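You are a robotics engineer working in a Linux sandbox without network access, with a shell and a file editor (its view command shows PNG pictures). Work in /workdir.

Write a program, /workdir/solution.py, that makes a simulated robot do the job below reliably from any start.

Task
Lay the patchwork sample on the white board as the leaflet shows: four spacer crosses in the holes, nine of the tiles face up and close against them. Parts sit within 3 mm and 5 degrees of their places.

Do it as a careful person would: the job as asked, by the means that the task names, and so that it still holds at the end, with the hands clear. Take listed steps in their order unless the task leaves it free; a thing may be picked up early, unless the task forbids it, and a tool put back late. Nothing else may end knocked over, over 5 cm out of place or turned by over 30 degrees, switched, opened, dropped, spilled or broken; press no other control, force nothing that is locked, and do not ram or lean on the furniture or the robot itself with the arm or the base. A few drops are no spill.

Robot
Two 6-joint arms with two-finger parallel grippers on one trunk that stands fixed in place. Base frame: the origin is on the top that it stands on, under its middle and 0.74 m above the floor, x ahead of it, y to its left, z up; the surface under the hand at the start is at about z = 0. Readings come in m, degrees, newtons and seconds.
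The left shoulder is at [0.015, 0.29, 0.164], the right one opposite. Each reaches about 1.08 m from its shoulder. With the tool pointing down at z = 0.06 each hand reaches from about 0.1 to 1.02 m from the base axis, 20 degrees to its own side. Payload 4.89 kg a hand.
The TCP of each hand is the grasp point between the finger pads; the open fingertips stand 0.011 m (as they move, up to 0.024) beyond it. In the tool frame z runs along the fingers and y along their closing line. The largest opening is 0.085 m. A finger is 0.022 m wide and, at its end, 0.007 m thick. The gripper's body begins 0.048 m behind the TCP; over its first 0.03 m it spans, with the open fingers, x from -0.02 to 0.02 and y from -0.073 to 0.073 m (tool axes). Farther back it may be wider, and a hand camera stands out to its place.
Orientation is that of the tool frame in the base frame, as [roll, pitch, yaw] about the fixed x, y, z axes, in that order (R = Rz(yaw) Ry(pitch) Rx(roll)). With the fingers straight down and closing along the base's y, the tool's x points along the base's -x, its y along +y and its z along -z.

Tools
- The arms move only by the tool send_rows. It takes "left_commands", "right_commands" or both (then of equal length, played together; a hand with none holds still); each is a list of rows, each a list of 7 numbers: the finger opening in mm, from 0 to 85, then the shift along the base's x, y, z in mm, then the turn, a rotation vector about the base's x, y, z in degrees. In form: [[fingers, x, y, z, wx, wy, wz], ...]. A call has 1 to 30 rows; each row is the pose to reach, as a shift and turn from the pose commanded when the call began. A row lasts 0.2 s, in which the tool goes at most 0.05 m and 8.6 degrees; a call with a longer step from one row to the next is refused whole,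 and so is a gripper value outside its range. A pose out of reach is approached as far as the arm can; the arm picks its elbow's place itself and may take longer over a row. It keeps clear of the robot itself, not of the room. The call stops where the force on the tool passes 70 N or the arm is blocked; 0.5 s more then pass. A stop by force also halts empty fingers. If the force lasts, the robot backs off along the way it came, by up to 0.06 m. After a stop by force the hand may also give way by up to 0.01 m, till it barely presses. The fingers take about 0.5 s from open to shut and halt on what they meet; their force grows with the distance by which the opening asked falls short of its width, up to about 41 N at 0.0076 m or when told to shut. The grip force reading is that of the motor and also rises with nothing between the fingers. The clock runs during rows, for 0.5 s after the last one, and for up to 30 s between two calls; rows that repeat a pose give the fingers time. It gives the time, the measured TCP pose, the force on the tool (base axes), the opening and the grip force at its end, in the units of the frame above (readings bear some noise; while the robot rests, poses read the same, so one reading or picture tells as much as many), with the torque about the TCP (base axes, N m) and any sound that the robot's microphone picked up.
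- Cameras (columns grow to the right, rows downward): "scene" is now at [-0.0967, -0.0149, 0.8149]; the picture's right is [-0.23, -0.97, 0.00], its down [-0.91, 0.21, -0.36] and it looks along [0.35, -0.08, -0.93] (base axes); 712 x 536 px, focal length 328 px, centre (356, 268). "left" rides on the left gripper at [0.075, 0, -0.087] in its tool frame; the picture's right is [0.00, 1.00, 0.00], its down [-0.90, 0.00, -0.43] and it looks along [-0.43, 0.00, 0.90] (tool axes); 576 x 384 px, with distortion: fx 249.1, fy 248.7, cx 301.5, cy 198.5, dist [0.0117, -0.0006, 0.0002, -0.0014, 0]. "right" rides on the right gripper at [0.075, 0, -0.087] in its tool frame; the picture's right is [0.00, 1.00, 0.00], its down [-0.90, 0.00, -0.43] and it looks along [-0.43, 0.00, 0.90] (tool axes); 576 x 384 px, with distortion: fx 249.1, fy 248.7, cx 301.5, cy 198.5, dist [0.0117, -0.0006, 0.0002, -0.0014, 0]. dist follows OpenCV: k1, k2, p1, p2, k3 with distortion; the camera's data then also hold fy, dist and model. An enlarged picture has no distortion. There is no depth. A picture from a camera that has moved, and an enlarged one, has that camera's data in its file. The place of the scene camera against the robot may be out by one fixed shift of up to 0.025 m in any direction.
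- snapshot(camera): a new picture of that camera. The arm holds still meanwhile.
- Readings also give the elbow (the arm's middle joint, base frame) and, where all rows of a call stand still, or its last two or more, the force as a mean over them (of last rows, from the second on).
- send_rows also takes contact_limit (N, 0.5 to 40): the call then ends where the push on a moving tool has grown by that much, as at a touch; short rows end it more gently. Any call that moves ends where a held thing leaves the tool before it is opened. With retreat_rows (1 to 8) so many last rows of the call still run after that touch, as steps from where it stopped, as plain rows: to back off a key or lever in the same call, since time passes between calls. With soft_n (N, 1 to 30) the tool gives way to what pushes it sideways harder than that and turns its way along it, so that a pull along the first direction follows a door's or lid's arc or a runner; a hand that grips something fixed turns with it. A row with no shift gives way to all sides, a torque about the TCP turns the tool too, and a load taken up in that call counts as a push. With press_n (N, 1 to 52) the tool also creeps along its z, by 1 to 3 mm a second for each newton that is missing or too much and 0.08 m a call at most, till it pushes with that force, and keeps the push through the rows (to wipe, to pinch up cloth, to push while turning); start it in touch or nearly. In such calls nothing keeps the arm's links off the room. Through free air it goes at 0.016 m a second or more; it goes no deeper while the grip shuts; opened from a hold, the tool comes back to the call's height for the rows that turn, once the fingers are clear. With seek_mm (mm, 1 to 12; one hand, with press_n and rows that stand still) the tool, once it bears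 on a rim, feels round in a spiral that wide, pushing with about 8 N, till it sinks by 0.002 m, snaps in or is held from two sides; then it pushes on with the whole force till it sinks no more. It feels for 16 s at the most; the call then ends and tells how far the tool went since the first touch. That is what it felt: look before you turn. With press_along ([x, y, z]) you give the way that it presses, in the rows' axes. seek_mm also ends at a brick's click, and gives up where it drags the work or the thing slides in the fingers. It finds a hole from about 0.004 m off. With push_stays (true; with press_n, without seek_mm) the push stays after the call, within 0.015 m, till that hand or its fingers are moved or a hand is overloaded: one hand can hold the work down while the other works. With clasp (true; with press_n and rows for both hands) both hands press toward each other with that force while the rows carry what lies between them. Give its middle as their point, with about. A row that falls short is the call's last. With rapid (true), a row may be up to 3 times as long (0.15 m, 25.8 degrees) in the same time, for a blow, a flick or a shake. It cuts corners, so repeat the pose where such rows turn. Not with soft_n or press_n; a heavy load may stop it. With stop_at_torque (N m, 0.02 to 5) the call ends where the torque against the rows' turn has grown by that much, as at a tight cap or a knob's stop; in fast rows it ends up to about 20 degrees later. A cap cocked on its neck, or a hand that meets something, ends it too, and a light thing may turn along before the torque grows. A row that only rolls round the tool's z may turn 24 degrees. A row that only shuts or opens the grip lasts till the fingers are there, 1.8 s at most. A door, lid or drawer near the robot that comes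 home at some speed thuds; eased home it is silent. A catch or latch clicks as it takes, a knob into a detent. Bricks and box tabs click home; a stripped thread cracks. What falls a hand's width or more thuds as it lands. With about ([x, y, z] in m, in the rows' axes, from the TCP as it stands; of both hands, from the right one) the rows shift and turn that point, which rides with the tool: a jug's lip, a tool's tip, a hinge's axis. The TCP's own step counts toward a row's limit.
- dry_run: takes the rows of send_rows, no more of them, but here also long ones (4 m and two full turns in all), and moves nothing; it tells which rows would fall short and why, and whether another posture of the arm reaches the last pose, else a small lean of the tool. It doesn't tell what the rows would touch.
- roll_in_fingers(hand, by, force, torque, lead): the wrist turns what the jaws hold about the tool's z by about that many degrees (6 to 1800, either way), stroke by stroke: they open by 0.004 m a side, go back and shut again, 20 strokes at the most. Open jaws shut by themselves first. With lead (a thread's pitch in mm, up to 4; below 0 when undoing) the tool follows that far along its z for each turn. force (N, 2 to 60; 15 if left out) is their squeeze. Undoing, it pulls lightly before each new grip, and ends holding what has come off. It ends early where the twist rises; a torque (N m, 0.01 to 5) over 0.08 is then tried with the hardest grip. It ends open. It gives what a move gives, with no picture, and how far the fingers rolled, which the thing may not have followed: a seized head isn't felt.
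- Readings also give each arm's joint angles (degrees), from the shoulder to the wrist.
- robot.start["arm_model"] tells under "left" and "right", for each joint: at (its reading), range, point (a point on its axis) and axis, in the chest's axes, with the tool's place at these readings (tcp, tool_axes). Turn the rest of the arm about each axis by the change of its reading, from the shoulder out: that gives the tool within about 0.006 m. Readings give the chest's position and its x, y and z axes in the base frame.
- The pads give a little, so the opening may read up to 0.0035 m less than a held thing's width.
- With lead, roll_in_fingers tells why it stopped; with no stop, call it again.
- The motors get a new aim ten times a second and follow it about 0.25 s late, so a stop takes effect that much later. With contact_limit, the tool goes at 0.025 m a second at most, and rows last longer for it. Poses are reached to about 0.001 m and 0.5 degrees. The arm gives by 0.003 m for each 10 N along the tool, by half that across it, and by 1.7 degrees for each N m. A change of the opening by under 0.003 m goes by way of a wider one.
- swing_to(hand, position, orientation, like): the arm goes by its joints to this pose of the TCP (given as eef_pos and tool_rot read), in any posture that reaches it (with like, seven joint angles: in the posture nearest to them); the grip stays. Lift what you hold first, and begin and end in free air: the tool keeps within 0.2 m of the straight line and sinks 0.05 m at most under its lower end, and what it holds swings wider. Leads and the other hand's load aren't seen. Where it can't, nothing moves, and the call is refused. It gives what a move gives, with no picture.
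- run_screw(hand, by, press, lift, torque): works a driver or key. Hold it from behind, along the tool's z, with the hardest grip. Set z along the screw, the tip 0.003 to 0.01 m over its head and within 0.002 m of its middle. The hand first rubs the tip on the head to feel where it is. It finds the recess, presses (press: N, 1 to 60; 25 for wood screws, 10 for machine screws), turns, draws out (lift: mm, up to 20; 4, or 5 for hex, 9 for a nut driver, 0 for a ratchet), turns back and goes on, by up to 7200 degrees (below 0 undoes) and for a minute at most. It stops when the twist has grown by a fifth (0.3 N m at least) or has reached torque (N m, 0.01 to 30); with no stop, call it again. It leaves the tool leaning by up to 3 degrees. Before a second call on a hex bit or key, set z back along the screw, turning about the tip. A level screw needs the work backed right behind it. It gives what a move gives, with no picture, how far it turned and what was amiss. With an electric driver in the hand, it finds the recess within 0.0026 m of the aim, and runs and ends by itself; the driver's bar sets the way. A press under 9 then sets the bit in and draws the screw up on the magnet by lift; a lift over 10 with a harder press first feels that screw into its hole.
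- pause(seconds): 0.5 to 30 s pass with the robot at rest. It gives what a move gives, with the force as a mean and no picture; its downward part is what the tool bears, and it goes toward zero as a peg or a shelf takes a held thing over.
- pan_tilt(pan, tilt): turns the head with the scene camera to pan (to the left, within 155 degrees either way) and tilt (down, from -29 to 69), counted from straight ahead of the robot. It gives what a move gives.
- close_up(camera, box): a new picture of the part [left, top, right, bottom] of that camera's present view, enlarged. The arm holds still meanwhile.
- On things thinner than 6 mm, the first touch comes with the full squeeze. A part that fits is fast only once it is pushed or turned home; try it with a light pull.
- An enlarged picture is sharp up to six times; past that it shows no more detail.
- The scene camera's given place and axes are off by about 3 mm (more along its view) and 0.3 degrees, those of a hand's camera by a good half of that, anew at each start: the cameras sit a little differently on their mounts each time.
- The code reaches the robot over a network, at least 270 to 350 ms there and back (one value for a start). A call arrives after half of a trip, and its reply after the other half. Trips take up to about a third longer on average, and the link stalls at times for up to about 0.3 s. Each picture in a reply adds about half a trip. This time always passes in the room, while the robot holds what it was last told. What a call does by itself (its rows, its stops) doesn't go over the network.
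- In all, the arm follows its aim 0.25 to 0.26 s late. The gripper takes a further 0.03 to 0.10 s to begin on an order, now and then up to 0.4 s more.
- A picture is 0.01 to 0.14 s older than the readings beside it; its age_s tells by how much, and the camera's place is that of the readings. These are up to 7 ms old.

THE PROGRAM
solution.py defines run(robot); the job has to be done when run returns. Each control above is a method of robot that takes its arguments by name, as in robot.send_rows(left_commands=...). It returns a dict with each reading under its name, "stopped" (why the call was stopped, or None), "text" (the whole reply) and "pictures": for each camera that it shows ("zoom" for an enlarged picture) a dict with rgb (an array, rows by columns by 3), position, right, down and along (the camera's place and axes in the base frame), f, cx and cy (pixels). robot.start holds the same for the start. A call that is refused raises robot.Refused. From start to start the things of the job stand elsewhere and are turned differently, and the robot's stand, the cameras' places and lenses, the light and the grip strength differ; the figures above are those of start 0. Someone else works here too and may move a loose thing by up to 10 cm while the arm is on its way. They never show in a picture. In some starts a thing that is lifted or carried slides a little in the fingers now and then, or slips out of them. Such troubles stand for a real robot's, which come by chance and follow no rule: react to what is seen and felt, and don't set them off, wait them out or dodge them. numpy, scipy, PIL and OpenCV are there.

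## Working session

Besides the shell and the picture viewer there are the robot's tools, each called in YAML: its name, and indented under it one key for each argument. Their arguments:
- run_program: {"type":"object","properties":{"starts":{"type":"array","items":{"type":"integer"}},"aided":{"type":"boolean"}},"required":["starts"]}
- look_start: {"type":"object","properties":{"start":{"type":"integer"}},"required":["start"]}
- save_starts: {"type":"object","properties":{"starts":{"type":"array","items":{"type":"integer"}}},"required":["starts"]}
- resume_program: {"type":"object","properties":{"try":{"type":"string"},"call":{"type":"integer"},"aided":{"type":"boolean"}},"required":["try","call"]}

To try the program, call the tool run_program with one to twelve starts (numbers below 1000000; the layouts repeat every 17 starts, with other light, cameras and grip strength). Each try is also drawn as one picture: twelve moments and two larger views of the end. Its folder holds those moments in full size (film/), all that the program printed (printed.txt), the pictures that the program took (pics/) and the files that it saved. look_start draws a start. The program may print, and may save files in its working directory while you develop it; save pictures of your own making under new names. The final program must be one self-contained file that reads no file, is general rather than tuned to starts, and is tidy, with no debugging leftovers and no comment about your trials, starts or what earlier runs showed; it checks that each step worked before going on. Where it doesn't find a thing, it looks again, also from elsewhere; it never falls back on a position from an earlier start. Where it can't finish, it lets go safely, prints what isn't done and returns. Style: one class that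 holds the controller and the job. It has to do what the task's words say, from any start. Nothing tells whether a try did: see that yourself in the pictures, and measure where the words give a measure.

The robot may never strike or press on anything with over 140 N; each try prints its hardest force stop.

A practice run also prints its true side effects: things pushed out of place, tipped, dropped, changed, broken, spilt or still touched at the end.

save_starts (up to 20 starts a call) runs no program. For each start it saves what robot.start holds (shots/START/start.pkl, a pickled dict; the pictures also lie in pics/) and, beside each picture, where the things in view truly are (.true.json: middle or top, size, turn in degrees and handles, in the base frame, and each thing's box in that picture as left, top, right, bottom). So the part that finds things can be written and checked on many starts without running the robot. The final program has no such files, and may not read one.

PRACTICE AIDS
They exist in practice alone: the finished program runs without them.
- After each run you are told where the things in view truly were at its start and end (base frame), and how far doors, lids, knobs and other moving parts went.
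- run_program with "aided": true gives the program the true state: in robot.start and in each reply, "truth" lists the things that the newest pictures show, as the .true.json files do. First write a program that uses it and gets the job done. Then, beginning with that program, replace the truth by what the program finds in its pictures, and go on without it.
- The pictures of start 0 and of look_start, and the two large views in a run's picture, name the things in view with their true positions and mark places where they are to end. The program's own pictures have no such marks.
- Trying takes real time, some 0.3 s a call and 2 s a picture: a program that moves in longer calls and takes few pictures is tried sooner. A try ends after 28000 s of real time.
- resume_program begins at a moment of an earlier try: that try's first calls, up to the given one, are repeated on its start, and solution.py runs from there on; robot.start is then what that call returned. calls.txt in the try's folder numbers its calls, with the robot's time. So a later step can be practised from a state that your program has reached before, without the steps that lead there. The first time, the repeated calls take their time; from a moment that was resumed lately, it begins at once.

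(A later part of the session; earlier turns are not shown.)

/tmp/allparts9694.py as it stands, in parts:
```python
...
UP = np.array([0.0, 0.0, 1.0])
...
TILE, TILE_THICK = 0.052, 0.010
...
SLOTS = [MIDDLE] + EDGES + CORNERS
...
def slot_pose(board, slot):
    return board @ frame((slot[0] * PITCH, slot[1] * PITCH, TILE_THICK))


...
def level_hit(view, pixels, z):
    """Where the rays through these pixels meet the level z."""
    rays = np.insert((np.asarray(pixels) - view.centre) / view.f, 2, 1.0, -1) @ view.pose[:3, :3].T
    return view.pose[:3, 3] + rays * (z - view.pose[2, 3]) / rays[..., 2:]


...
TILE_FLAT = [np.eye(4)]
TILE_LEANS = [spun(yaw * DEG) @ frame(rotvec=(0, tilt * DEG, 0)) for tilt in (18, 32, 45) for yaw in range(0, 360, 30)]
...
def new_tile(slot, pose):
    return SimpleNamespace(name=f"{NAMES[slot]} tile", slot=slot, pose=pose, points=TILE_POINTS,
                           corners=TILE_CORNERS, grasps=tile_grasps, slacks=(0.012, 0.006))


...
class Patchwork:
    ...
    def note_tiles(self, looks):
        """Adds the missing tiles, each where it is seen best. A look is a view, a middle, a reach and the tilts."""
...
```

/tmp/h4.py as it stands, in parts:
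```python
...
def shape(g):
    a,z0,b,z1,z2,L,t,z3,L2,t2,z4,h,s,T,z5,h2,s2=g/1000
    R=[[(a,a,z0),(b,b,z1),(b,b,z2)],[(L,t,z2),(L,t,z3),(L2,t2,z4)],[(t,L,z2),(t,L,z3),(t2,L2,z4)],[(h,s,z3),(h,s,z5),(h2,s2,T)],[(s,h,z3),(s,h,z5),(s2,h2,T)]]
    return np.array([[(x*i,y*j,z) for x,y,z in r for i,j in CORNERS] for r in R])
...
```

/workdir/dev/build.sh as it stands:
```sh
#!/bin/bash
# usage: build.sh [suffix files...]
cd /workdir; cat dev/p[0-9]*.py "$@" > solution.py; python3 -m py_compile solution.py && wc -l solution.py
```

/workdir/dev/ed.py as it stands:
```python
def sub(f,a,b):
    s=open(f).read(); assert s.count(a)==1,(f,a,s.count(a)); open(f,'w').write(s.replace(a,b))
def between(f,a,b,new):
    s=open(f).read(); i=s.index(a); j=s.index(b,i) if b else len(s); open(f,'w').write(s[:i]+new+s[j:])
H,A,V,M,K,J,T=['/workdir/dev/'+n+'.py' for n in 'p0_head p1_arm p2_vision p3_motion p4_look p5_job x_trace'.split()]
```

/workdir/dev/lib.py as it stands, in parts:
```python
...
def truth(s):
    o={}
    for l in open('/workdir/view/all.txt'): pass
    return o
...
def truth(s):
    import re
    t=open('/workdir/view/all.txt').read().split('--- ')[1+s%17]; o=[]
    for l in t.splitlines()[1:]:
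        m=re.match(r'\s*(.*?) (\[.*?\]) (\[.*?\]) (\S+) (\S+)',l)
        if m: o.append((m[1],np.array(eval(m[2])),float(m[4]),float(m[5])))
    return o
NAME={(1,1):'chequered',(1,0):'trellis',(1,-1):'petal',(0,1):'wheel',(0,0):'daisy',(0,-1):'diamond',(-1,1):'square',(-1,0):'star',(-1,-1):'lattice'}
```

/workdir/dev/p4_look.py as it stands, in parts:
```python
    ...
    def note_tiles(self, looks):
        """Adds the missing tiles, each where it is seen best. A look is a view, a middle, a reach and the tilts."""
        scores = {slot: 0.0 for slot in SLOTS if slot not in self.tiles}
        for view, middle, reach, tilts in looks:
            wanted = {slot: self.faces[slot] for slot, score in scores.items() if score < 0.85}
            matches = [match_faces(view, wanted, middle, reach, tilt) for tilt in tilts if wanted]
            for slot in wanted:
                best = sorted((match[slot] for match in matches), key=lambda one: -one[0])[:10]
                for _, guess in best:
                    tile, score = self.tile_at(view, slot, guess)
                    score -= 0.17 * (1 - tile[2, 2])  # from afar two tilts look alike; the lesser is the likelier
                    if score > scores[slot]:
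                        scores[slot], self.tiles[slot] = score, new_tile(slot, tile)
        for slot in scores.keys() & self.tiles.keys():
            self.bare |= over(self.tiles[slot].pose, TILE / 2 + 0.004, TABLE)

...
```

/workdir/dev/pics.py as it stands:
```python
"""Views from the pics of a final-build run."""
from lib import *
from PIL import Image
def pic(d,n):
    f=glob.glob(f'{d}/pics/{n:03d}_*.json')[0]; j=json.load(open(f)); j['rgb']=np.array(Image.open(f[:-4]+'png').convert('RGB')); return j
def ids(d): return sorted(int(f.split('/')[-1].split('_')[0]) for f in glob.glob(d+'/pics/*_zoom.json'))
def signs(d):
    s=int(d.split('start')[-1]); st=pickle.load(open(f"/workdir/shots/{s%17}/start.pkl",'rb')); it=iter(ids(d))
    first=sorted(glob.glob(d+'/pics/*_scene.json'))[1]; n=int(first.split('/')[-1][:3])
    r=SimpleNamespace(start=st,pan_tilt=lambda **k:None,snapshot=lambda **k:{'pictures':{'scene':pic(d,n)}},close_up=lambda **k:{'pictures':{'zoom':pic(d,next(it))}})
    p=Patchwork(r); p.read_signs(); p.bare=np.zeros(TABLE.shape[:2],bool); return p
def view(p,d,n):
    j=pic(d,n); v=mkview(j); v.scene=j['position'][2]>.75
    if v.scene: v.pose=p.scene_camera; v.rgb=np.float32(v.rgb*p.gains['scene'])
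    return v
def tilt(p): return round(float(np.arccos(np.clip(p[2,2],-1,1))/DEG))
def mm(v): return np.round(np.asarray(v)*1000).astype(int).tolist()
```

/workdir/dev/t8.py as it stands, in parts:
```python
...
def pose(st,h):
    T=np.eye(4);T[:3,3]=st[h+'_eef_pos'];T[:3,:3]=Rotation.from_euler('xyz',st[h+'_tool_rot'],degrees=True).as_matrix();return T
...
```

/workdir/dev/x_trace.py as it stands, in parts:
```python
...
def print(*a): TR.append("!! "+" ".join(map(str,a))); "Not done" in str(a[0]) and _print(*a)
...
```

```bash
cd /workdir; cat dev/p5_job.py
```

```text
    # ------------------------------------------------------------ planning

    def obstacles(self, part):
        """Points on everything that stands on the table, but this part."""
        unknown = TABLE[cv2.morphologyEx(np.uint8(~self.bare), cv2.MORPH_OPEN, np.ones((3, 3))) > 0]
        unknown[:, 2] = BOARD_Z
        for side in (-1, 1):
            bracket = self.board @ frame((0, side * (BOARD_HALF + BRACKET_HALF), 0))
            unknown[over(bracket, BRACKET_HALF + 0.004, unknown), 2] = BRACKET_Z
        points = [unknown, carried(self.board, lattice(BOARD_HALF, BOARD_HALF, 0.003))]
        points += [carried(other.pose, other.points) for other in (*self.tiles.values(), *self.crosses)
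                   if other is not part]
        return np.vstack([some.reshape(-1, 3) for some in points])

    def effort(self, hand, tools, support, park):
        """What it costs an arm to come down to each of these poses; infinite where it has no room."""
        shoulder = self.shoulder[hand]
        joints = joints_for(shoulder, tools)
        above = joints_for(shoulder, np.array([lifted(tool, support) for tool in tools]))
        room = np.minimum(self.room(hand, joints, park), self.room(hand, above, park))
        cost = (np.interp(room, [-0.008, 0, 0.015], [12, 3, 0]) + 2 * np.linalg.norm(tools[:, :3, 3] - shoulder, axis=1)
                + 0.1 * np.abs(joints[:, 5] - self.joints(hand)[5]) + 0.7 * (self.tool(hand)[2, 3] > 0.45)
                + 20 * tools[:, 2, 1] ** 2)
        for tried_hand, tried in self.tried:
            cost += 3 * (tried_hand == hand) * (np.abs((tools - tried) * (1, 1, 1, 10)).max((1, 2)) < 0.2)
        return np.where(room > -0.008, cost, np.inf)

    def picks(self, part, pose):
        """The ways to take a part that lies at this pose, the easiest first."""
        obstacles, support = self.obstacles(part), underside(part, pose)
        grasps = list(part.grasps(pose))
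        tools = np.array([grasp.tool for grasp in grasps])
        arms = list(itertools.product(HANDS, PARKS))
        efforts = np.array([self.effort(hand, tools, support, park) + 2 * (park is not REST) for hand, park in arms])
        ways = []
        for grasp, effort in zip(grasps, efforts.T):
            if np.isinf(effort.min()):
                continue
            openings = np.add(grasp.width, part.slacks)
            shut, *free = (clearance(grasp.tool, gap, obstacles, support) for gap in (grasp.width, *openings))
            free = np.minimum(free, shut)
            tight = np.maximum(0.003 - free, 0) * 1000 + np.arange(len(free)) + 20 * (free < 0.0005)
            cost = grasp.cost + tight.min()
            for hand in HANDS:
                best = min((k for k, arm in enumerate(arms) if arm[0] == hand), key=effort.__getitem__)
                ways.append(SimpleNamespace(hand=hand, park=arms[best][1], grasp=grasp, free=free[tight.argmin()],
                                            opening=openings[tight.argmin()], cost=cost + effort[best]))
        return sorted((way for way in ways if np.isfinite(way.cost)), key=lambda way: way.cost)

    def puts(self, part, pose, way, goals):
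        """The goals at which a part, taken from this pose in this way, can be let go of, the easiest first."""
        if not goals:
            return
        obstacles, tools = self.obstacles(part), np.array(goals) @ np.linalg.inv(pose) @ way.grasp.tool
        efforts = self.effort(way.hand, tools, BOARD_Z, way.park)
        for k in np.argsort(efforts)[:np.isfinite(efforts).sum()]:
            if all(clearance(tools[k], way.grasp.width + slack, obstacles, BOARD_Z) > 0.001
                   for slack in (part.slacks[1], 0)):
                yield goals[k]

    def direct_way(self, part, pose, ways):
        """The first of these ways to take a part from which it can be put in its place."""
        for way in ways:
            for goal in self.puts(part, pose, way, self.homes(part)) if way.grasp.exact else []:
                return SimpleNamespace(**vars(way), goal=goal)
        return None

    def plan(self, part):
        """A way to the part's place or, where that is much easier, to a stop at which it is taken anew."""
        ways = self.picks(part, part.pose)
        best = self.direct_way(part, part.pose, ways) or SimpleNamespace(cost=np.inf)
        for way in ways[:3]:
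            for stop in itertools.islice(self.puts(part, part.pose, way, self.stops(part)), 12):
                if best.cost < way.cost + 10:
                    break
                onward = self.direct_way(part, stop, self.picks(part, stop))
                detour = 6 + (onward.cost if onward else 40)
                if way.cost + detour < best.cost:
                    best = SimpleNamespace(**vars(way), goal=stop)
                    best.cost += detour
        return best

    def homes(self, part):
        """The poses to which a part is brought. A corner tile stays out by a finger's thickness."""
        if part.slot is None:
            return [pose for corner in self.empty_holes() for pose in quarter_turns(seat_pose(self.board, corner))]
        outs = [(0.016, 0.001), (0.001, 0.016)] if part.slot in CORNERS else [(0.0003, 0.0003)]
        return [pose for out in outs for pose in
                self.alike(part.slot, slot_pose(self.board, part.slot) @ frame((*np.multiply(out, part.slot), 0)))]

    def stops(self, part):
        """Free poses near the corners of the board, where a part can be put down and taken anew."""
        if part.slot is not None:
            rests, turns = [frame(UP * TILE_THICK)], 4
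        elif part.pose[2, 2] < -0.8:  # a cross that stands on its handle is set down aslant, so that it lies down
            rests, turns = quarter_turns(lying(125 * DEG, 45 * DEG)), 12
        else:
            middle = carried(part.pose, CROSS_MIDDLE)
            rests, turns = [moved(part.pose, (-middle[0], -middle[1], -underside(part, part.pose)))], 12
        obstacles = self.obstacles(part)
        high = obstacles[obstacles[:, 2] > BOARD_Z + 0.003]
        spots = [self.board @ frame((x * 0.072, y * 0.072, 0)) for x, y in CORNERS]
        return [spot @ spun(2 * np.pi * k / turns) @ rest
                for spot in spots if not over(spot, 0.03, high).any() for k in range(turns) for rest in rests]

    # ------------------------------------------------------------ handling

    def holds(self):
        return abs(self.gap(self.held.hand) - self.held.grasp.width) < 0.006

    def check_hold(self):
        if not self.holds():
            raise Trouble(f"the fingers are {self.gap(self.held.hand) * 1000:.0f} mm apart "
                          f"and do not hold the {self.held.part.name}")

    def descend(self, hand, tool):
        """Goes level to over a pose, then down to it, stopping at a touch."""
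        self.touched = True
        if not (self.line(hand, raised(tool, self.aim[hand][2, 3])) and self.line(hand, tool, 0.005, contact_limit=5)):
            raise Trouble(f"the {hand} hand was stopped on its way down: {self.state['stopped'] or 'it fell short'}")

    def rise(self, hand, support, aside=np.zeros(3)):
        """Goes up from the support to the height for carrying, at first aslant if it has to step aside."""
        top = moved(lifted(self.aim[hand], support), aside)
        knee = [moved(self.aim[hand], aside + UP * np.linalg.norm(aside))] if aside.any() else []
        if not all(self.line(hand, pose, 0.012) for pose in knee + [top]):
            raise Trouble(f"the {hand} hand was stopped on its way up: {self.state['stopped'] or 'it fell short'}")

    def sidestep(self, part):
        """The level shift with which a part rises past the mast and the feet of the arms."""
        aside, points = np.zeros(3), carried(part.pose, part.points)[:, :2]
        for post, radius in [(np.zeros(2), 0.085)] + [(shoulder[:2], 0.108) for shoulder in self.shoulder.values()]:
            away = points.mean(0) - post
            aside[:2] += away / np.linalg.norm(away) * max(radius - np.linalg.norm(points - post, axis=1).min(), 0)
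        return aside

    def approach(self, part):
        """Brings a hand over a part and measures it; gives the way to take it, or None if it may stay."""
        for needed in (0.0005, 0.0005, -0.002, -0.002):
            way, before = self.plan(part), part.pose
            if np.isinf(way.cost):
                raise Trouble(f"no hand gets at the {part.name}")
            way.grip = np.linalg.inv(before) @ way.grasp.tool
            self.trying = [(way.hand, pose @ way.grip) for pose in (before, way.goal)]
            self.make_way(way.hand, way.park)
            self.set_opening(way.hand, max(way.opening, 0.032))
            self.travel(way.hand, lifted(way.grasp.tool, underside(part, before)))
            self.see(way.hand, part)
            if self.nearly_home(part):
                return None
            if (way.free > needed and distance(before, part.pose) < np.clip(way.free, 0.001, 0.004)
                    and angle(before, part.pose) < 5 * DEG):
                return way
        raise Trouble(f"there is no room for the fingers at the {part.name}")

    def bring(self, part):
        """Takes a part, carries it to the planned goal and looks how it came to lie."""
        way = self.approach(part)
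        if way is None:
            return
        hand, aside = way.hand, self.sidestep(part)
        self.set_opening(hand, way.opening)
        self.descend(hand, part.pose @ way.grip)
        self.settle(hand, part.pose @ way.grip)
        self.held = SimpleNamespace(hand=hand, part=part, grasp=way.grasp, grip=way.grip)
        self.set_opening(hand, max(way.grasp.width - 0.012, 0), rows=6)
        self.held.grip = np.linalg.inv(part.pose) @ self.tool(hand)
        self.check_hold()
        self.rise(hand, underside(part, part.pose), aside)
        part.pose = moved(part.pose, aside)
        self.check_hold()
        self.put(way.goal)
        self.see(hand, part)

    def put(self, goal):
        """Carries the held part over its goal, measures it in the fingers, lowers it and lets go."""
        hand, part = self.held.hand, self.held.part
        support, opening = underside(part, goal), self.held.grasp.width + part.slacks[1]
        first_touch = (BOARD_Z if part.slot is None else BOARD_Z - PEG + CROSS_TOP) - support
        for _ in range(3):
            for _ in range(3):
                self.travel(hand, lifted(goal @ self.held.grip, support), 0.025)
                before, self.held.grip = self.held.grip, self.see_held()
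                if distance(before, self.held.grip) < 0.0015 and angle(before, self.held.grip) < 3 * DEG:
                    break
            if clearance(goal @ self.held.grip, opening, self.obstacles(part), BOARD_Z - 0.001) < 0:
                raise Trouble(f"the {part.name} has slid too far in the fingers")
            start = moved(goal, UP * (first_touch + 0.012)) @ self.held.grip
            self.descend(hand, start)
            self.settle(hand, start, 0.0015, 0.35 * DEG)
            if self.lower(goal, first_touch):
                self.set_opening(hand, opening)
                self.held, part.pose = None, goal
                return self.rise(hand, support)
            self.line(hand, raised(self.aim[hand], lifted(goal @ self.held.grip, support)[2, 3]), 0.01)
        raise Trouble(f"the {part.name} does not go down into its place")

    def lower(self, goal, first_touch):
        """Creeps onto the vertical through the goal and down along it; tells whether the held part got home."""
        def to_go():
            return (goal - self.tool(hand) @ np.linalg.inv(self.held.grip))[:3, 3]

        def home(within):
            self.check_hold()
            return -to_go()[2] < within

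        hand = self.held.hand
        for _ in range(8):
            if -to_go()[2] < first_touch + 0.003:
                break
            self.creep(hand, (*to_go()[:2], -0.003), 3, 2)
        for force in (3, 6):
            for _ in range(10):
                if self.creep(hand, -UP, force, int(np.clip(-to_go()[2] * 1000, 3, 20))) < 0.001:
                    break
            if home(0.002):
                return True
        if self.held.part.slot is None and not home(0.004):
            self.creep(hand, -UP, 8, 4, seek_mm=4)
        return home(0.004)

    def push(self, part, axis):
        """Pushes a tile against the crosses along an axis of the board, with the edges of both fingers."""
        inward = -part.slot[axis] * self.board[:3, axis]
        misfit = self.misfit(part)
        run_up = 0.005 + 0.03 * misfit[3]
        start = raised(part.pose, BOARD_Z + 0.003 + fingertip(PUSH_GAP))[:3, 3]
        start = start - inward * (TILE / 2 + FINGER_HALF + run_up)
        tools = np.array([tool_down(start, np.arctan2(sign * inward[1], sign * inward[0])) for sign in (1, -1)])
        efforts = np.array([self.effort(hand, tools, BOARD_Z, REST) for hand in HANDS])
        which, turn = np.unravel_index(efforts.argmin(), efforts.shape)
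        hand, tool = HANDS[which], tools[turn]
        if np.isinf(efforts.min()) or clearance(tool, PUSH_GAP, self.obstacles(part), BOARD_Z) < 0.001:
            raise Trouble(f"there is no room to push the {part.name}")
        self.trying = [(hand, tool)]
        self.make_way(hand)
        self.set_opening(hand, PUSH_GAP)
        self.travel(hand, lifted(tool, BOARD_Z))
        self.descend(hand, tool)
        self.settle(hand, tool)
        end = moved(tool, inward * (run_up + misfit[axis]))
        self.line(hand, moved(end, -inward * 0.003), 0.002, contact_limit=4)
        for _ in range(6):
            left = (end - self.tool(hand))[:3, 3] @ inward
            if left < 0.0003 or (self.creep(hand, inward, 2, 3) < 0.0003 and left < 0.001):
                break
        self.line(hand, moved(self.aim[hand], -inward * 0.004))
        self.rise(hand, BOARD_Z)
        part.pose = moved(part.pose, inward * misfit[axis])
        self.set_opening(hand, TILE + part.slacks[0])
        self.line(hand, moved(self.aim[hand], inward * (TILE / 2 + FINGER_HALF)))
        self.see(hand, part)

    def let_go(self):
        """Puts a held part back where it was taken and draws the hands up."""
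        if self.held:
            hand, part = self.held.hand, self.held.part
            tool = part.pose @ self.held.grip
            if self.holds() and distance(self.tool(hand), tool) > 0.003:
                with contextlib.suppress(Trouble, self.robot.Refused):
                    above = lifted(tool, underside(part, part.pose))
                    self.line(hand, raised(self.aim[hand], max(self.aim[hand][2, 3], above[2, 3])), 0.012)
                    self.travel(hand, above, 0.025)
                    self.descend(hand, tool)
            self.set_opening(hand, min(max(self.gap(hand), self.held.grasp.width) + part.slacks[1], WIDE))
            self.held = None
        for hand in HANDS:
            if self.aim[hand][2, 3] < 0.11:
                self.line(hand, raised(self.aim[hand], 0.11), 0.012)

    # ------------------------------------------------------------ the steps

    def hole_of(self, cross):
        """The hole in which a cross sits squarely, or None."""
        for corner in CORNERS:
            seat = seat_pose(self.board, corner)
            if distance(seat, cross.pose) < 0.002 and angle(nearest(quarter_turns(cross.pose), seat), seat) < 4 * DEG:
                return corner
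        return None

    def empty_holes(self):
        filled = [self.hole_of(cross) for cross in self.crosses]
        return [corner for corner in CORNERS if corner not in filled]

    def misfit(self, tile):
        """A tile's offset from its slot along the board's axes, outward if it has an outer side; then its turn."""
        slot = slot_pose(self.board, tile.slot)
        x, y, z = carried(np.linalg.inv(slot), tile.pose[:3, 3])
        offsets = [offset * side if side else abs(offset) for offset, side in zip((x, y, z), (*tile.slot, 0))]
        return np.array([*offsets, angle(nearest(self.alike(tile.slot, tile.pose), slot), slot)])

    def in_place(self, slot):
        if slot not in self.tiles:
            return False
        misfit = self.misfit(self.tiles[slot])
        return np.linalg.norm(misfit[:3]) < 0.002 and misfit[3] < 3 * DEG

    def nearly_home(self, part):
        """Whether a part is in its place, or lies so that pushing it inward takes it there."""
        if part.slot is None:
            return self.hole_of(part) is not None
        *offsets, height, turn = self.misfit(part)
        if part.slot == MIDDLE or height > 0.001 or turn > 12 * DEG:
            return self.in_place(part.slot)
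        if part.slot in EDGES:
            return max(np.abs(offsets)) < 0.007
        return max(offsets) < 0.019 and min(offsets) > (-0.0015 if max(offsets) < 0.008 else -0.0002)

    def set_cross(self):
        """Sets one loose cross in an empty hole; those that lie go first, while the board has room."""
        def loose():
            return [cross for cross in self.crosses if not self.hole_of(cross)]

        self.search(loose)
        if not loose():
            raise Trouble("no loose cross is seen")
        cross = min(loose(), key=lambda one: self.plan(one).cost - 12 * (one.pose[2, 2] < 0.7))
        for _ in range(3):
            self.bring(cross)
            if self.nearly_home(cross):
                return
        raise Trouble("the cross does not sit squarely in its hole")

    def lay_tile(self, slot):
        """Brings a tile to its slot and pushes it inward until it is seen to lie against the crosses."""
        self.search(lambda: slot in self.tiles)
        if slot not in self.tiles:
            raise Trouble(f"the {NAMES[slot]} tile is not seen")
        tile = self.tiles[slot]
        for _ in range(6):
            outward = self.misfit(tile)[:2] * np.abs(slot)
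            if not self.nearly_home(tile):
                self.bring(tile)
            elif outward.max() > 0.001 or not self.in_place(slot):
                self.push(tile, np.argmax(outward + 0.01 * np.abs(slot)))
            else:
                break
        if not self.in_place(slot):
            raise Trouble(f"the {tile.name} does not lie in its place")

    def still_to_do(self):
        """The steps that are not done, in the leaflet's order."""
        steps = [(f"the {NAMES[corner]} cross", self.set_cross) for corner in self.empty_holes()]
        return steps + [(f"the {NAMES[slot]} tile", functools.partial(self.lay_tile, slot))
                        for slot in SLOTS if not self.in_place(slot)]

    def prepare(self):
        """Clears the scene camera's view, reads the card and calibrates the cameras."""
        for hand in HANDS:
            self.line(hand, raised(self.aim[hand], max(self.aim[hand][2, 3], 0.40)), 0.04)
        self.rest()
        self.read_signs()
        self.calibrate()

    def work(self):
        """Works through the steps; after any trouble, and at the end, it looks over the whole table again."""
        failures, ready = collections.Counter(), False
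        for _ in range(50):
            step, left = "the preparation", None
            try:
                if not ready:
                    self.prepare()
                    ready = True
                self.survey()
                while self.still_to_do():
                    (step, action), left = self.still_to_do()[0], len(self.still_to_do())
                    action()
                if not self.touched:
                    return self.rest()
            except (Trouble, self.robot.Refused, ValueError) as trouble:  # a fit with no solution is a ValueError
                print(f"Trouble with {step}: {trouble}.")
                self.tried, self.trying = self.tried + self.trying, []
                self.let_go()
                failures[left] += 1
                if failures[left] == 9:
                    break
        steps = [step for step, _ in self.still_to_do()] if ready else ["the whole sample"]
        print("Not done:", ", ".join(steps) or "the last check")


def run(robot):
    Patchwork(robot).work()
```

```bash
cd /workdir/dev; cat > /tmp/e.py <<'EOF'
from ed import *
sub(K,"""                    score -= 0.17 * (1 - tile[2, 2])  # from afar two tilts look alike; the lesser is the likelier
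""","""                    score *= 0.8 + 0.2 * tile[2, 2]  # from afar two tilts look alike; the lesser is the likelier
""")
EOF
PYTHONPATH=. python3 /tmp/e.py; ./build.sh; cat lib.py | head -40; ls /tmp/*.py; ls -t /tmp/*.py | head -5
```

```text
1555 solution.py
import glob,pickle,json,time,sys
open('/tmp/allparts%d.py'%__import__('os').getpid()+'','w').write(''.join(open(_f).read() for _f in sorted(glob.glob('/workdir/dev/p[0-9]*.py')))); exec(compile(open('/tmp/allparts%d.py'%__import__('os').getpid()+'').read(),'/tmp/allparts%d.py'%__import__('os').getpid()+'','exec'))
sys.path.insert(0,'/workdir/dev'); from sheet import sheet
np.set_printoptions(precision=4,suppress=True,linewidth=170)
def mkview(p,fix=np.eye(4)):
    T=frame(p['position'],Rotation.from_matrix(np.array([p['right'],p['down'],p['along']]).T).as_rotvec())
    return SimpleNamespace(rgb=p['rgb'].astype(np.float32),pose=fix@T,f=p['f'],centre=np.array([p['cx'],p['cy']])-.5)
def bgr(v): return np.ascontiguousarray(np.nan_to_num(v.rgb if hasattr(v,'rgb') else v)[:,:,::-1].clip(0,255).astype(np.uint8))
def draw_outline(im,v,outline,pose,col=(0,0,255)):
    for x,y,a,b,_ in outline:
        P=project(v,carried(pose,[(x+a,y+b,0),(x+a,y-b,0),(x-a,y-b,0),(x-a,y+b,0)]))
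        cv2.polylines(im,[np.round(P*16).astype(np.int32)],True,col,1,cv2.LINE_AA,4)
def truth(s):
    o={}
    for l in open('/workdir/view/all.txt'): pass
    return o
def load(f):
    L=pickle.load(open(f,'rb'))
    L['views']=[SimpleNamespace(**{**v,'rgb':v['rgb'].astype(np.float32)}) for v in L['views']]
    L['job']=SimpleNamespace(**L['job']); return L
def truth(s):
    import re
    t=open('/workdir/view/all.txt').read().split('--- ')[1+s%17]; o=[]
    for l in t.splitlines()[1:]:
        m=re.match(r'\s*(.*?) (\[.*?\]) (\[.*?\]) (\S+) (\S+)',l)
        if m: o.append((m[1],np.array(eval(m[2])),float(m[4]),float(m[5])))
    return o
NAME={(1,1):'chequered',(1,0):'trellis',(1,-1):'petal',(0,1):'wheel',(0,0):'daisy',(0,-1):'diamond',(-1,1):'square',(-1,0):'star',(-1,-1):'lattice'}
/tmp/a.py
/tmp/allparts.py
/tmp/allparts3048.py
/tmp/allparts3049.py
/tmp/allparts3641.py
/tmp/allparts3662.py
/tmp/allparts3693.py
/tmp/allparts3721.py
/tmp/allparts3749.py
/tmp/allparts3768.py
/tmp/allparts3792.py
/tmp/allparts3793.py
/tmp/allparts3815.py
/tmp/allparts3816.py
/tmp/allparts3817.py
/tmp/allparts3835.py
/tmp/allparts3855.py
/tmp/allparts3876.py
/tmp/allparts4478.py
/tmp/allparts4503.py
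/tmp/allparts4544.py
/tmp/allparts4728.py
/tmp/allparts4732.py
/tmp/allparts4755.py
/tmp/allparts4777.py
/tmp/allparts4799.py
/tmp/allparts4818.py
/tmp/allparts4837.py
/tmp/allparts4886.py
/tmp/allparts4890.py
/tmp/allparts4894.py
/tmp/allparts4920.py
/tmp/allparts4959.py
/tmp/allparts4960.py
/tmp/allparts4983.py
/tmp/allparts5003.py
/tmp/allparts5004.py
/tmp/allparts5024.py
/tmp/allparts5047.py
/tmp/allparts5053.py
/tmp/allparts5054.py
/tmp/allparts5085.py
/tmp/allparts5086.py
/tmp/allparts5094.py
/tmp/allparts5096.py
/tmp/allparts5122.py
/tmp/allparts5123.py
/tmp/allparts5250.py
/tmp/allparts5251.py
/tmp/allparts5837.py
/tmp/allparts5874.py
/tmp/allparts5897.py
/tmp/allparts5951.py
/tmp/allparts5952.py
/tmp/allparts5971.py
/tmp/allparts5991.py
/tmp/allparts5992.py
/tmp/allparts5997.py
/tmp/allparts5998.py
/tmp/allparts6022.py
/tmp/allparts6041.py
/tmp/allparts6042.py
/tmp/allparts6513.py
/tmp/allparts6973.py
/tmp/allparts7035.py
/tmp/allparts7039.py
/tmp/allparts7084.py
/tmp/allparts7108.py
/tmp/allparts7109.py
/tmp/allparts7128.py
/tmp/allparts7132.py
/tmp/allparts7133.py
/tmp/allparts7152.py
/tmp/allparts7181.py
/tmp/allparts7182.py
/tmp/allparts7802.py
/tmp/allparts7994.py
/tmp/allparts8021.py
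/tmp/allparts8043.py
/tmp/allparts8062.py
/tmp/allparts8087.py
/tmp/allparts8093.py
/tmp/allparts8094.py
/tmp/allparts8134.py
/tmp/allparts8150.py
/tmp/allparts8192.py
/tmp/allparts8193.py
/tmp/allparts8611.py
/tmp/allparts8631.py
/tmp/allparts8635.py
/tmp/allparts8636.py
/tmp/allparts8655.py
/tmp/allparts8656.py
/tmp/allparts8675.py
/tmp/allparts8800.py
/tmp/allparts8801.py
/tmp/allparts9148.py
/tmp/allparts9171.py
/tmp/allparts9198.py
/tmp/allparts9199.py
/tmp/allparts9219.py
/tmp/allparts9251.py
/tmp/allparts9252.py
/tmp/allparts9272.py
/tmp/allparts9273.py
/tmp/allparts9299.py
/tmp/allparts9300.py
/tmp/allparts9641.py
/tmp/allparts9674.py
/tmp/allparts9694.py
/tmp/b.py
/tmp/e.py
/tmp/ex.py
/tmp/ex2.py
/tmp/h1.py
/tmp/h2.py
/tmp/h3.py
/tmp/h4.py
/tmp/mk.py
/tmp/retile2.py
/tmp/t.py
/tmp/t1.py
/tmp/t2.py
/tmp/t3.py
/tmp/t4.py
/tmp/t5.py
/tmp/t6.py
/tmp/v.py
/tmp/e.py
/tmp/allparts9694.py
/tmp/t.py
/tmp/allparts9674.py
/tmp/allparts9641.py
```

```bash
cd /workdir/dev; rm -f /tmp/allparts[0-9]*.py; cat /tmp/t.py; OMP_NUM_THREADS=1 PYTHONPATH=. timeout 550 python3 /tmp/t.py
```

```text
import sys; sys.path.insert(0,'/workdir/dev')
from pics import *
d='runs/020_start206'; p=signs(d); s=(1,-1); v=view(p,d,463); m=level_hit(v,np.array(v.rgb.shape[1::-1])/2,.01)
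l,g=match_faces(v,{s:p.faces[s]},m,.22,np.eye(4))[s]; print(l,mm(g[:3,3]),p.tile_at(v,s,g)[1])
G=sorted((match_faces(v,{s:p.faces[s]},m,.15,t)[s] for t in TILE_LEANS),key=lambda x:-x[0])
for l,h in G[:10]: t,sc=p.tile_at(v,s,h); print(round(l,2),mm(h[:3,3]),sc,mm(t[:3,3]),tilt(t))
for t in (g,g@spun(np.pi/4)):
    t,sc=fit_face(v,p.faces[s],t); print(sc,mm(t[:3,3]),tilt(t),pixel_size(v,t[:3,3]))
im=bgr(v); cv2.circle(im,tuple(project(v,np.array([.21,.335,.01])).astype(int).tolist()),30,(0,0,255))
sheet([im],'view/a.png',1,600)Traceback (most recent call last):
  File "/tmp/t.py", line 2, in <module>
    from pics import *
  File "/workdir/dev/pics.py", line 2, in <module>
    from lib import *
  File "/workdir/dev/lib.py", line 2, in <module>
    open('/tmp/allparts%d.py'%__import__('os').getpid()+'','w').write(''.join(open(_f).read() for _f in sorted(glob.glob('/workdir/dev/p[0-9]*.py')))); exec(compile(open('/tmp/allparts%d.py'%__import__('os').getpid()+'').read(),'/tmp/allparts%d.py'%__import__('os').getpid()+'','exec'))
                                                                                                                                                        ~~~~^^^^^^^^^^^^^^^^^^^^^^^^^^^^^^^^^^^^^^^^^^^^^^^^^^^^^^^^^^^^^^^^^^^^^^^^^^^^^^^^^^^^^^^^^^^^^^^^^^^^^^^^^^^^^^^^^^^^^^^^^^^^^^^^^^
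  File "/tmp/allparts9809.py", line 13, in <module>
    import cv2
ModuleNotFoundError: No module named 'cv2'
```

```bash
cd /workdir; echo $PYTHONPATH; cat > /tmp/t.py <<'EOF'
import sys; sys.path.insert(0,'/workdir/dev')
from pics import *
d='runs/020_start206'; p=signs(d); s=(1,-1)
I=ids(d)
for n in [i for i in I if 452<=i<=495]:
    v=view(p,d,n)
    if v.scene: continue
    m=level_hit(v,np.array(v.rgb.shape[1::-1])/2,.01)
    p.tiles={k:new_tile(k,slot_pose(p.board,k)) for k in SLOTS if k!=s}
    t0=time.process_time()
    p.note_tiles([(v,m,.22,TILE_FLAT),(v,m,.15,TILE_LEANS)])
    print(n,mm(m),(mm(p.tiles[s].pose[:3,3]),tilt(p.tiles[s].pose)) if s in p.tiles else None,round(time.process_time()-t0,1),flush=True)
# survey
p.tiles={}
middles = np.array(list(itertools.product((0.42, 0.08), (0, -0.39, 0.39), [TILE_THICK])))
sc=[i for i in I[17:] ][:7]; print(sc)
V=[view(p,d,n) for n in sc]
p.note_tiles([(v,m,.22,TILE_FLAT) for v,m in zip(V[1:],middles)]+[(V[0],p.board[:3,3]+UP*TILE_THICK,.13,TILE_LEANS)])
for k,t in p.tiles.items(): print(NAME[k],mm(t.pose[:3,3]),tilt(t.pose))
for t in truth(206): print(t)
EOF
OMP_NUM_THREADS=1 timeout 550 python3 /tmp/t.py
```

```text
452 [68, 25, 10] ([92, 18, 4], 0) 1.1
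456 [346, 2, 10] None 15.5
459 [363, 371, 10] None 15.0
463 [253, 581, 10] None 12.7
468 [172, 125, 10] ([98, 18, 10], 0) 1.1
471 [142, -287, 10] None 13.2
476 [74, -16, 10] ([101, 16, 10], 0) 11.4
480 [347, 2, 10] None 10.3
483 [367, -366, 10] None 10.6
487 [257, -585, 10] None 13.4
492 [171, -125, 10] ([101, 16, 10], 0) 0.9
495 [136, 282, 10] None 10.8
[72, 74, 75, 76, 77, 78, 79]
trellis [260, -154, 10] 0
diamond [357, 208, 10] 0
daisy [304, 326, 10] 0
star [341, 433, 10] 0
lattice [381, 306, 10] 0
wheel [121, -197, 10] 0
chequered [4, 116, 10] 0
petal [86, 16, 10] 0
square [212, -236, 10] 0
('spacer cross', array([ 0.429, -0.045,  0.018]), 2.0, 0.0)
('spacer cross', array([ 0.207, -0.127,  0.018]), -81.0, 0.0)
('spacer cross', array([ 0.297, -0.23 ,  0.018]), -43.0, 0.0)
('spacer cross', array([ 0.419, -0.304,  0.027]), -81.0, 0.0)
('daisy tile', array([0.318, 0.327, 0.005]), -90.0, 0.0)
('trellis tile', array([ 0.275, -0.154,  0.005]), -84.0, 0.0)
('star tile', array([0.355, 0.435, 0.005]), 154.0, 0.0)
('wheel tile', array([ 0.136, -0.197,  0.005]), 82.0, 0.0)
('diamond tile', array([0.372, 0.209, 0.005]), -110.0, 0.0)
('chequered tile', array([0.018, 0.118, 0.005]), 113.0, 0.0)
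('petal tile', array([0.1  , 0.017, 0.005]), -22.0, 0.0)
('square pattern tile', array([ 0.227, -0.236,  0.005]), -134.0, 0.0)
('lattice tile', array([0.396, 0.308, 0.005]), 140.0, 0.0)
('pattern card', array([ 0.572, -0.225,  0.111]), -103.0, 0.0)
('leaflet', array([0.586, 0.233, 0.133]), -97.0, 0.0)
('spacer stand', array([ 0.408, -0.237,  0.009]), -81.0, 0.0)
```

```bash
cd /workdir; dev/build.sh; python3 dev/unused.py; awk 'length>120' solution.py | wc -l; mkdir -p dev/bak021; cp dev/p[0-9]*.py dev/bak021/; md5sum solution.py
```

```text
1555 solution.py
unused def __init__
['__init__', 'leg', 'doubt', 'fit']
0
7a336ce07089e63222362b0ecedf6642  solution.py
```

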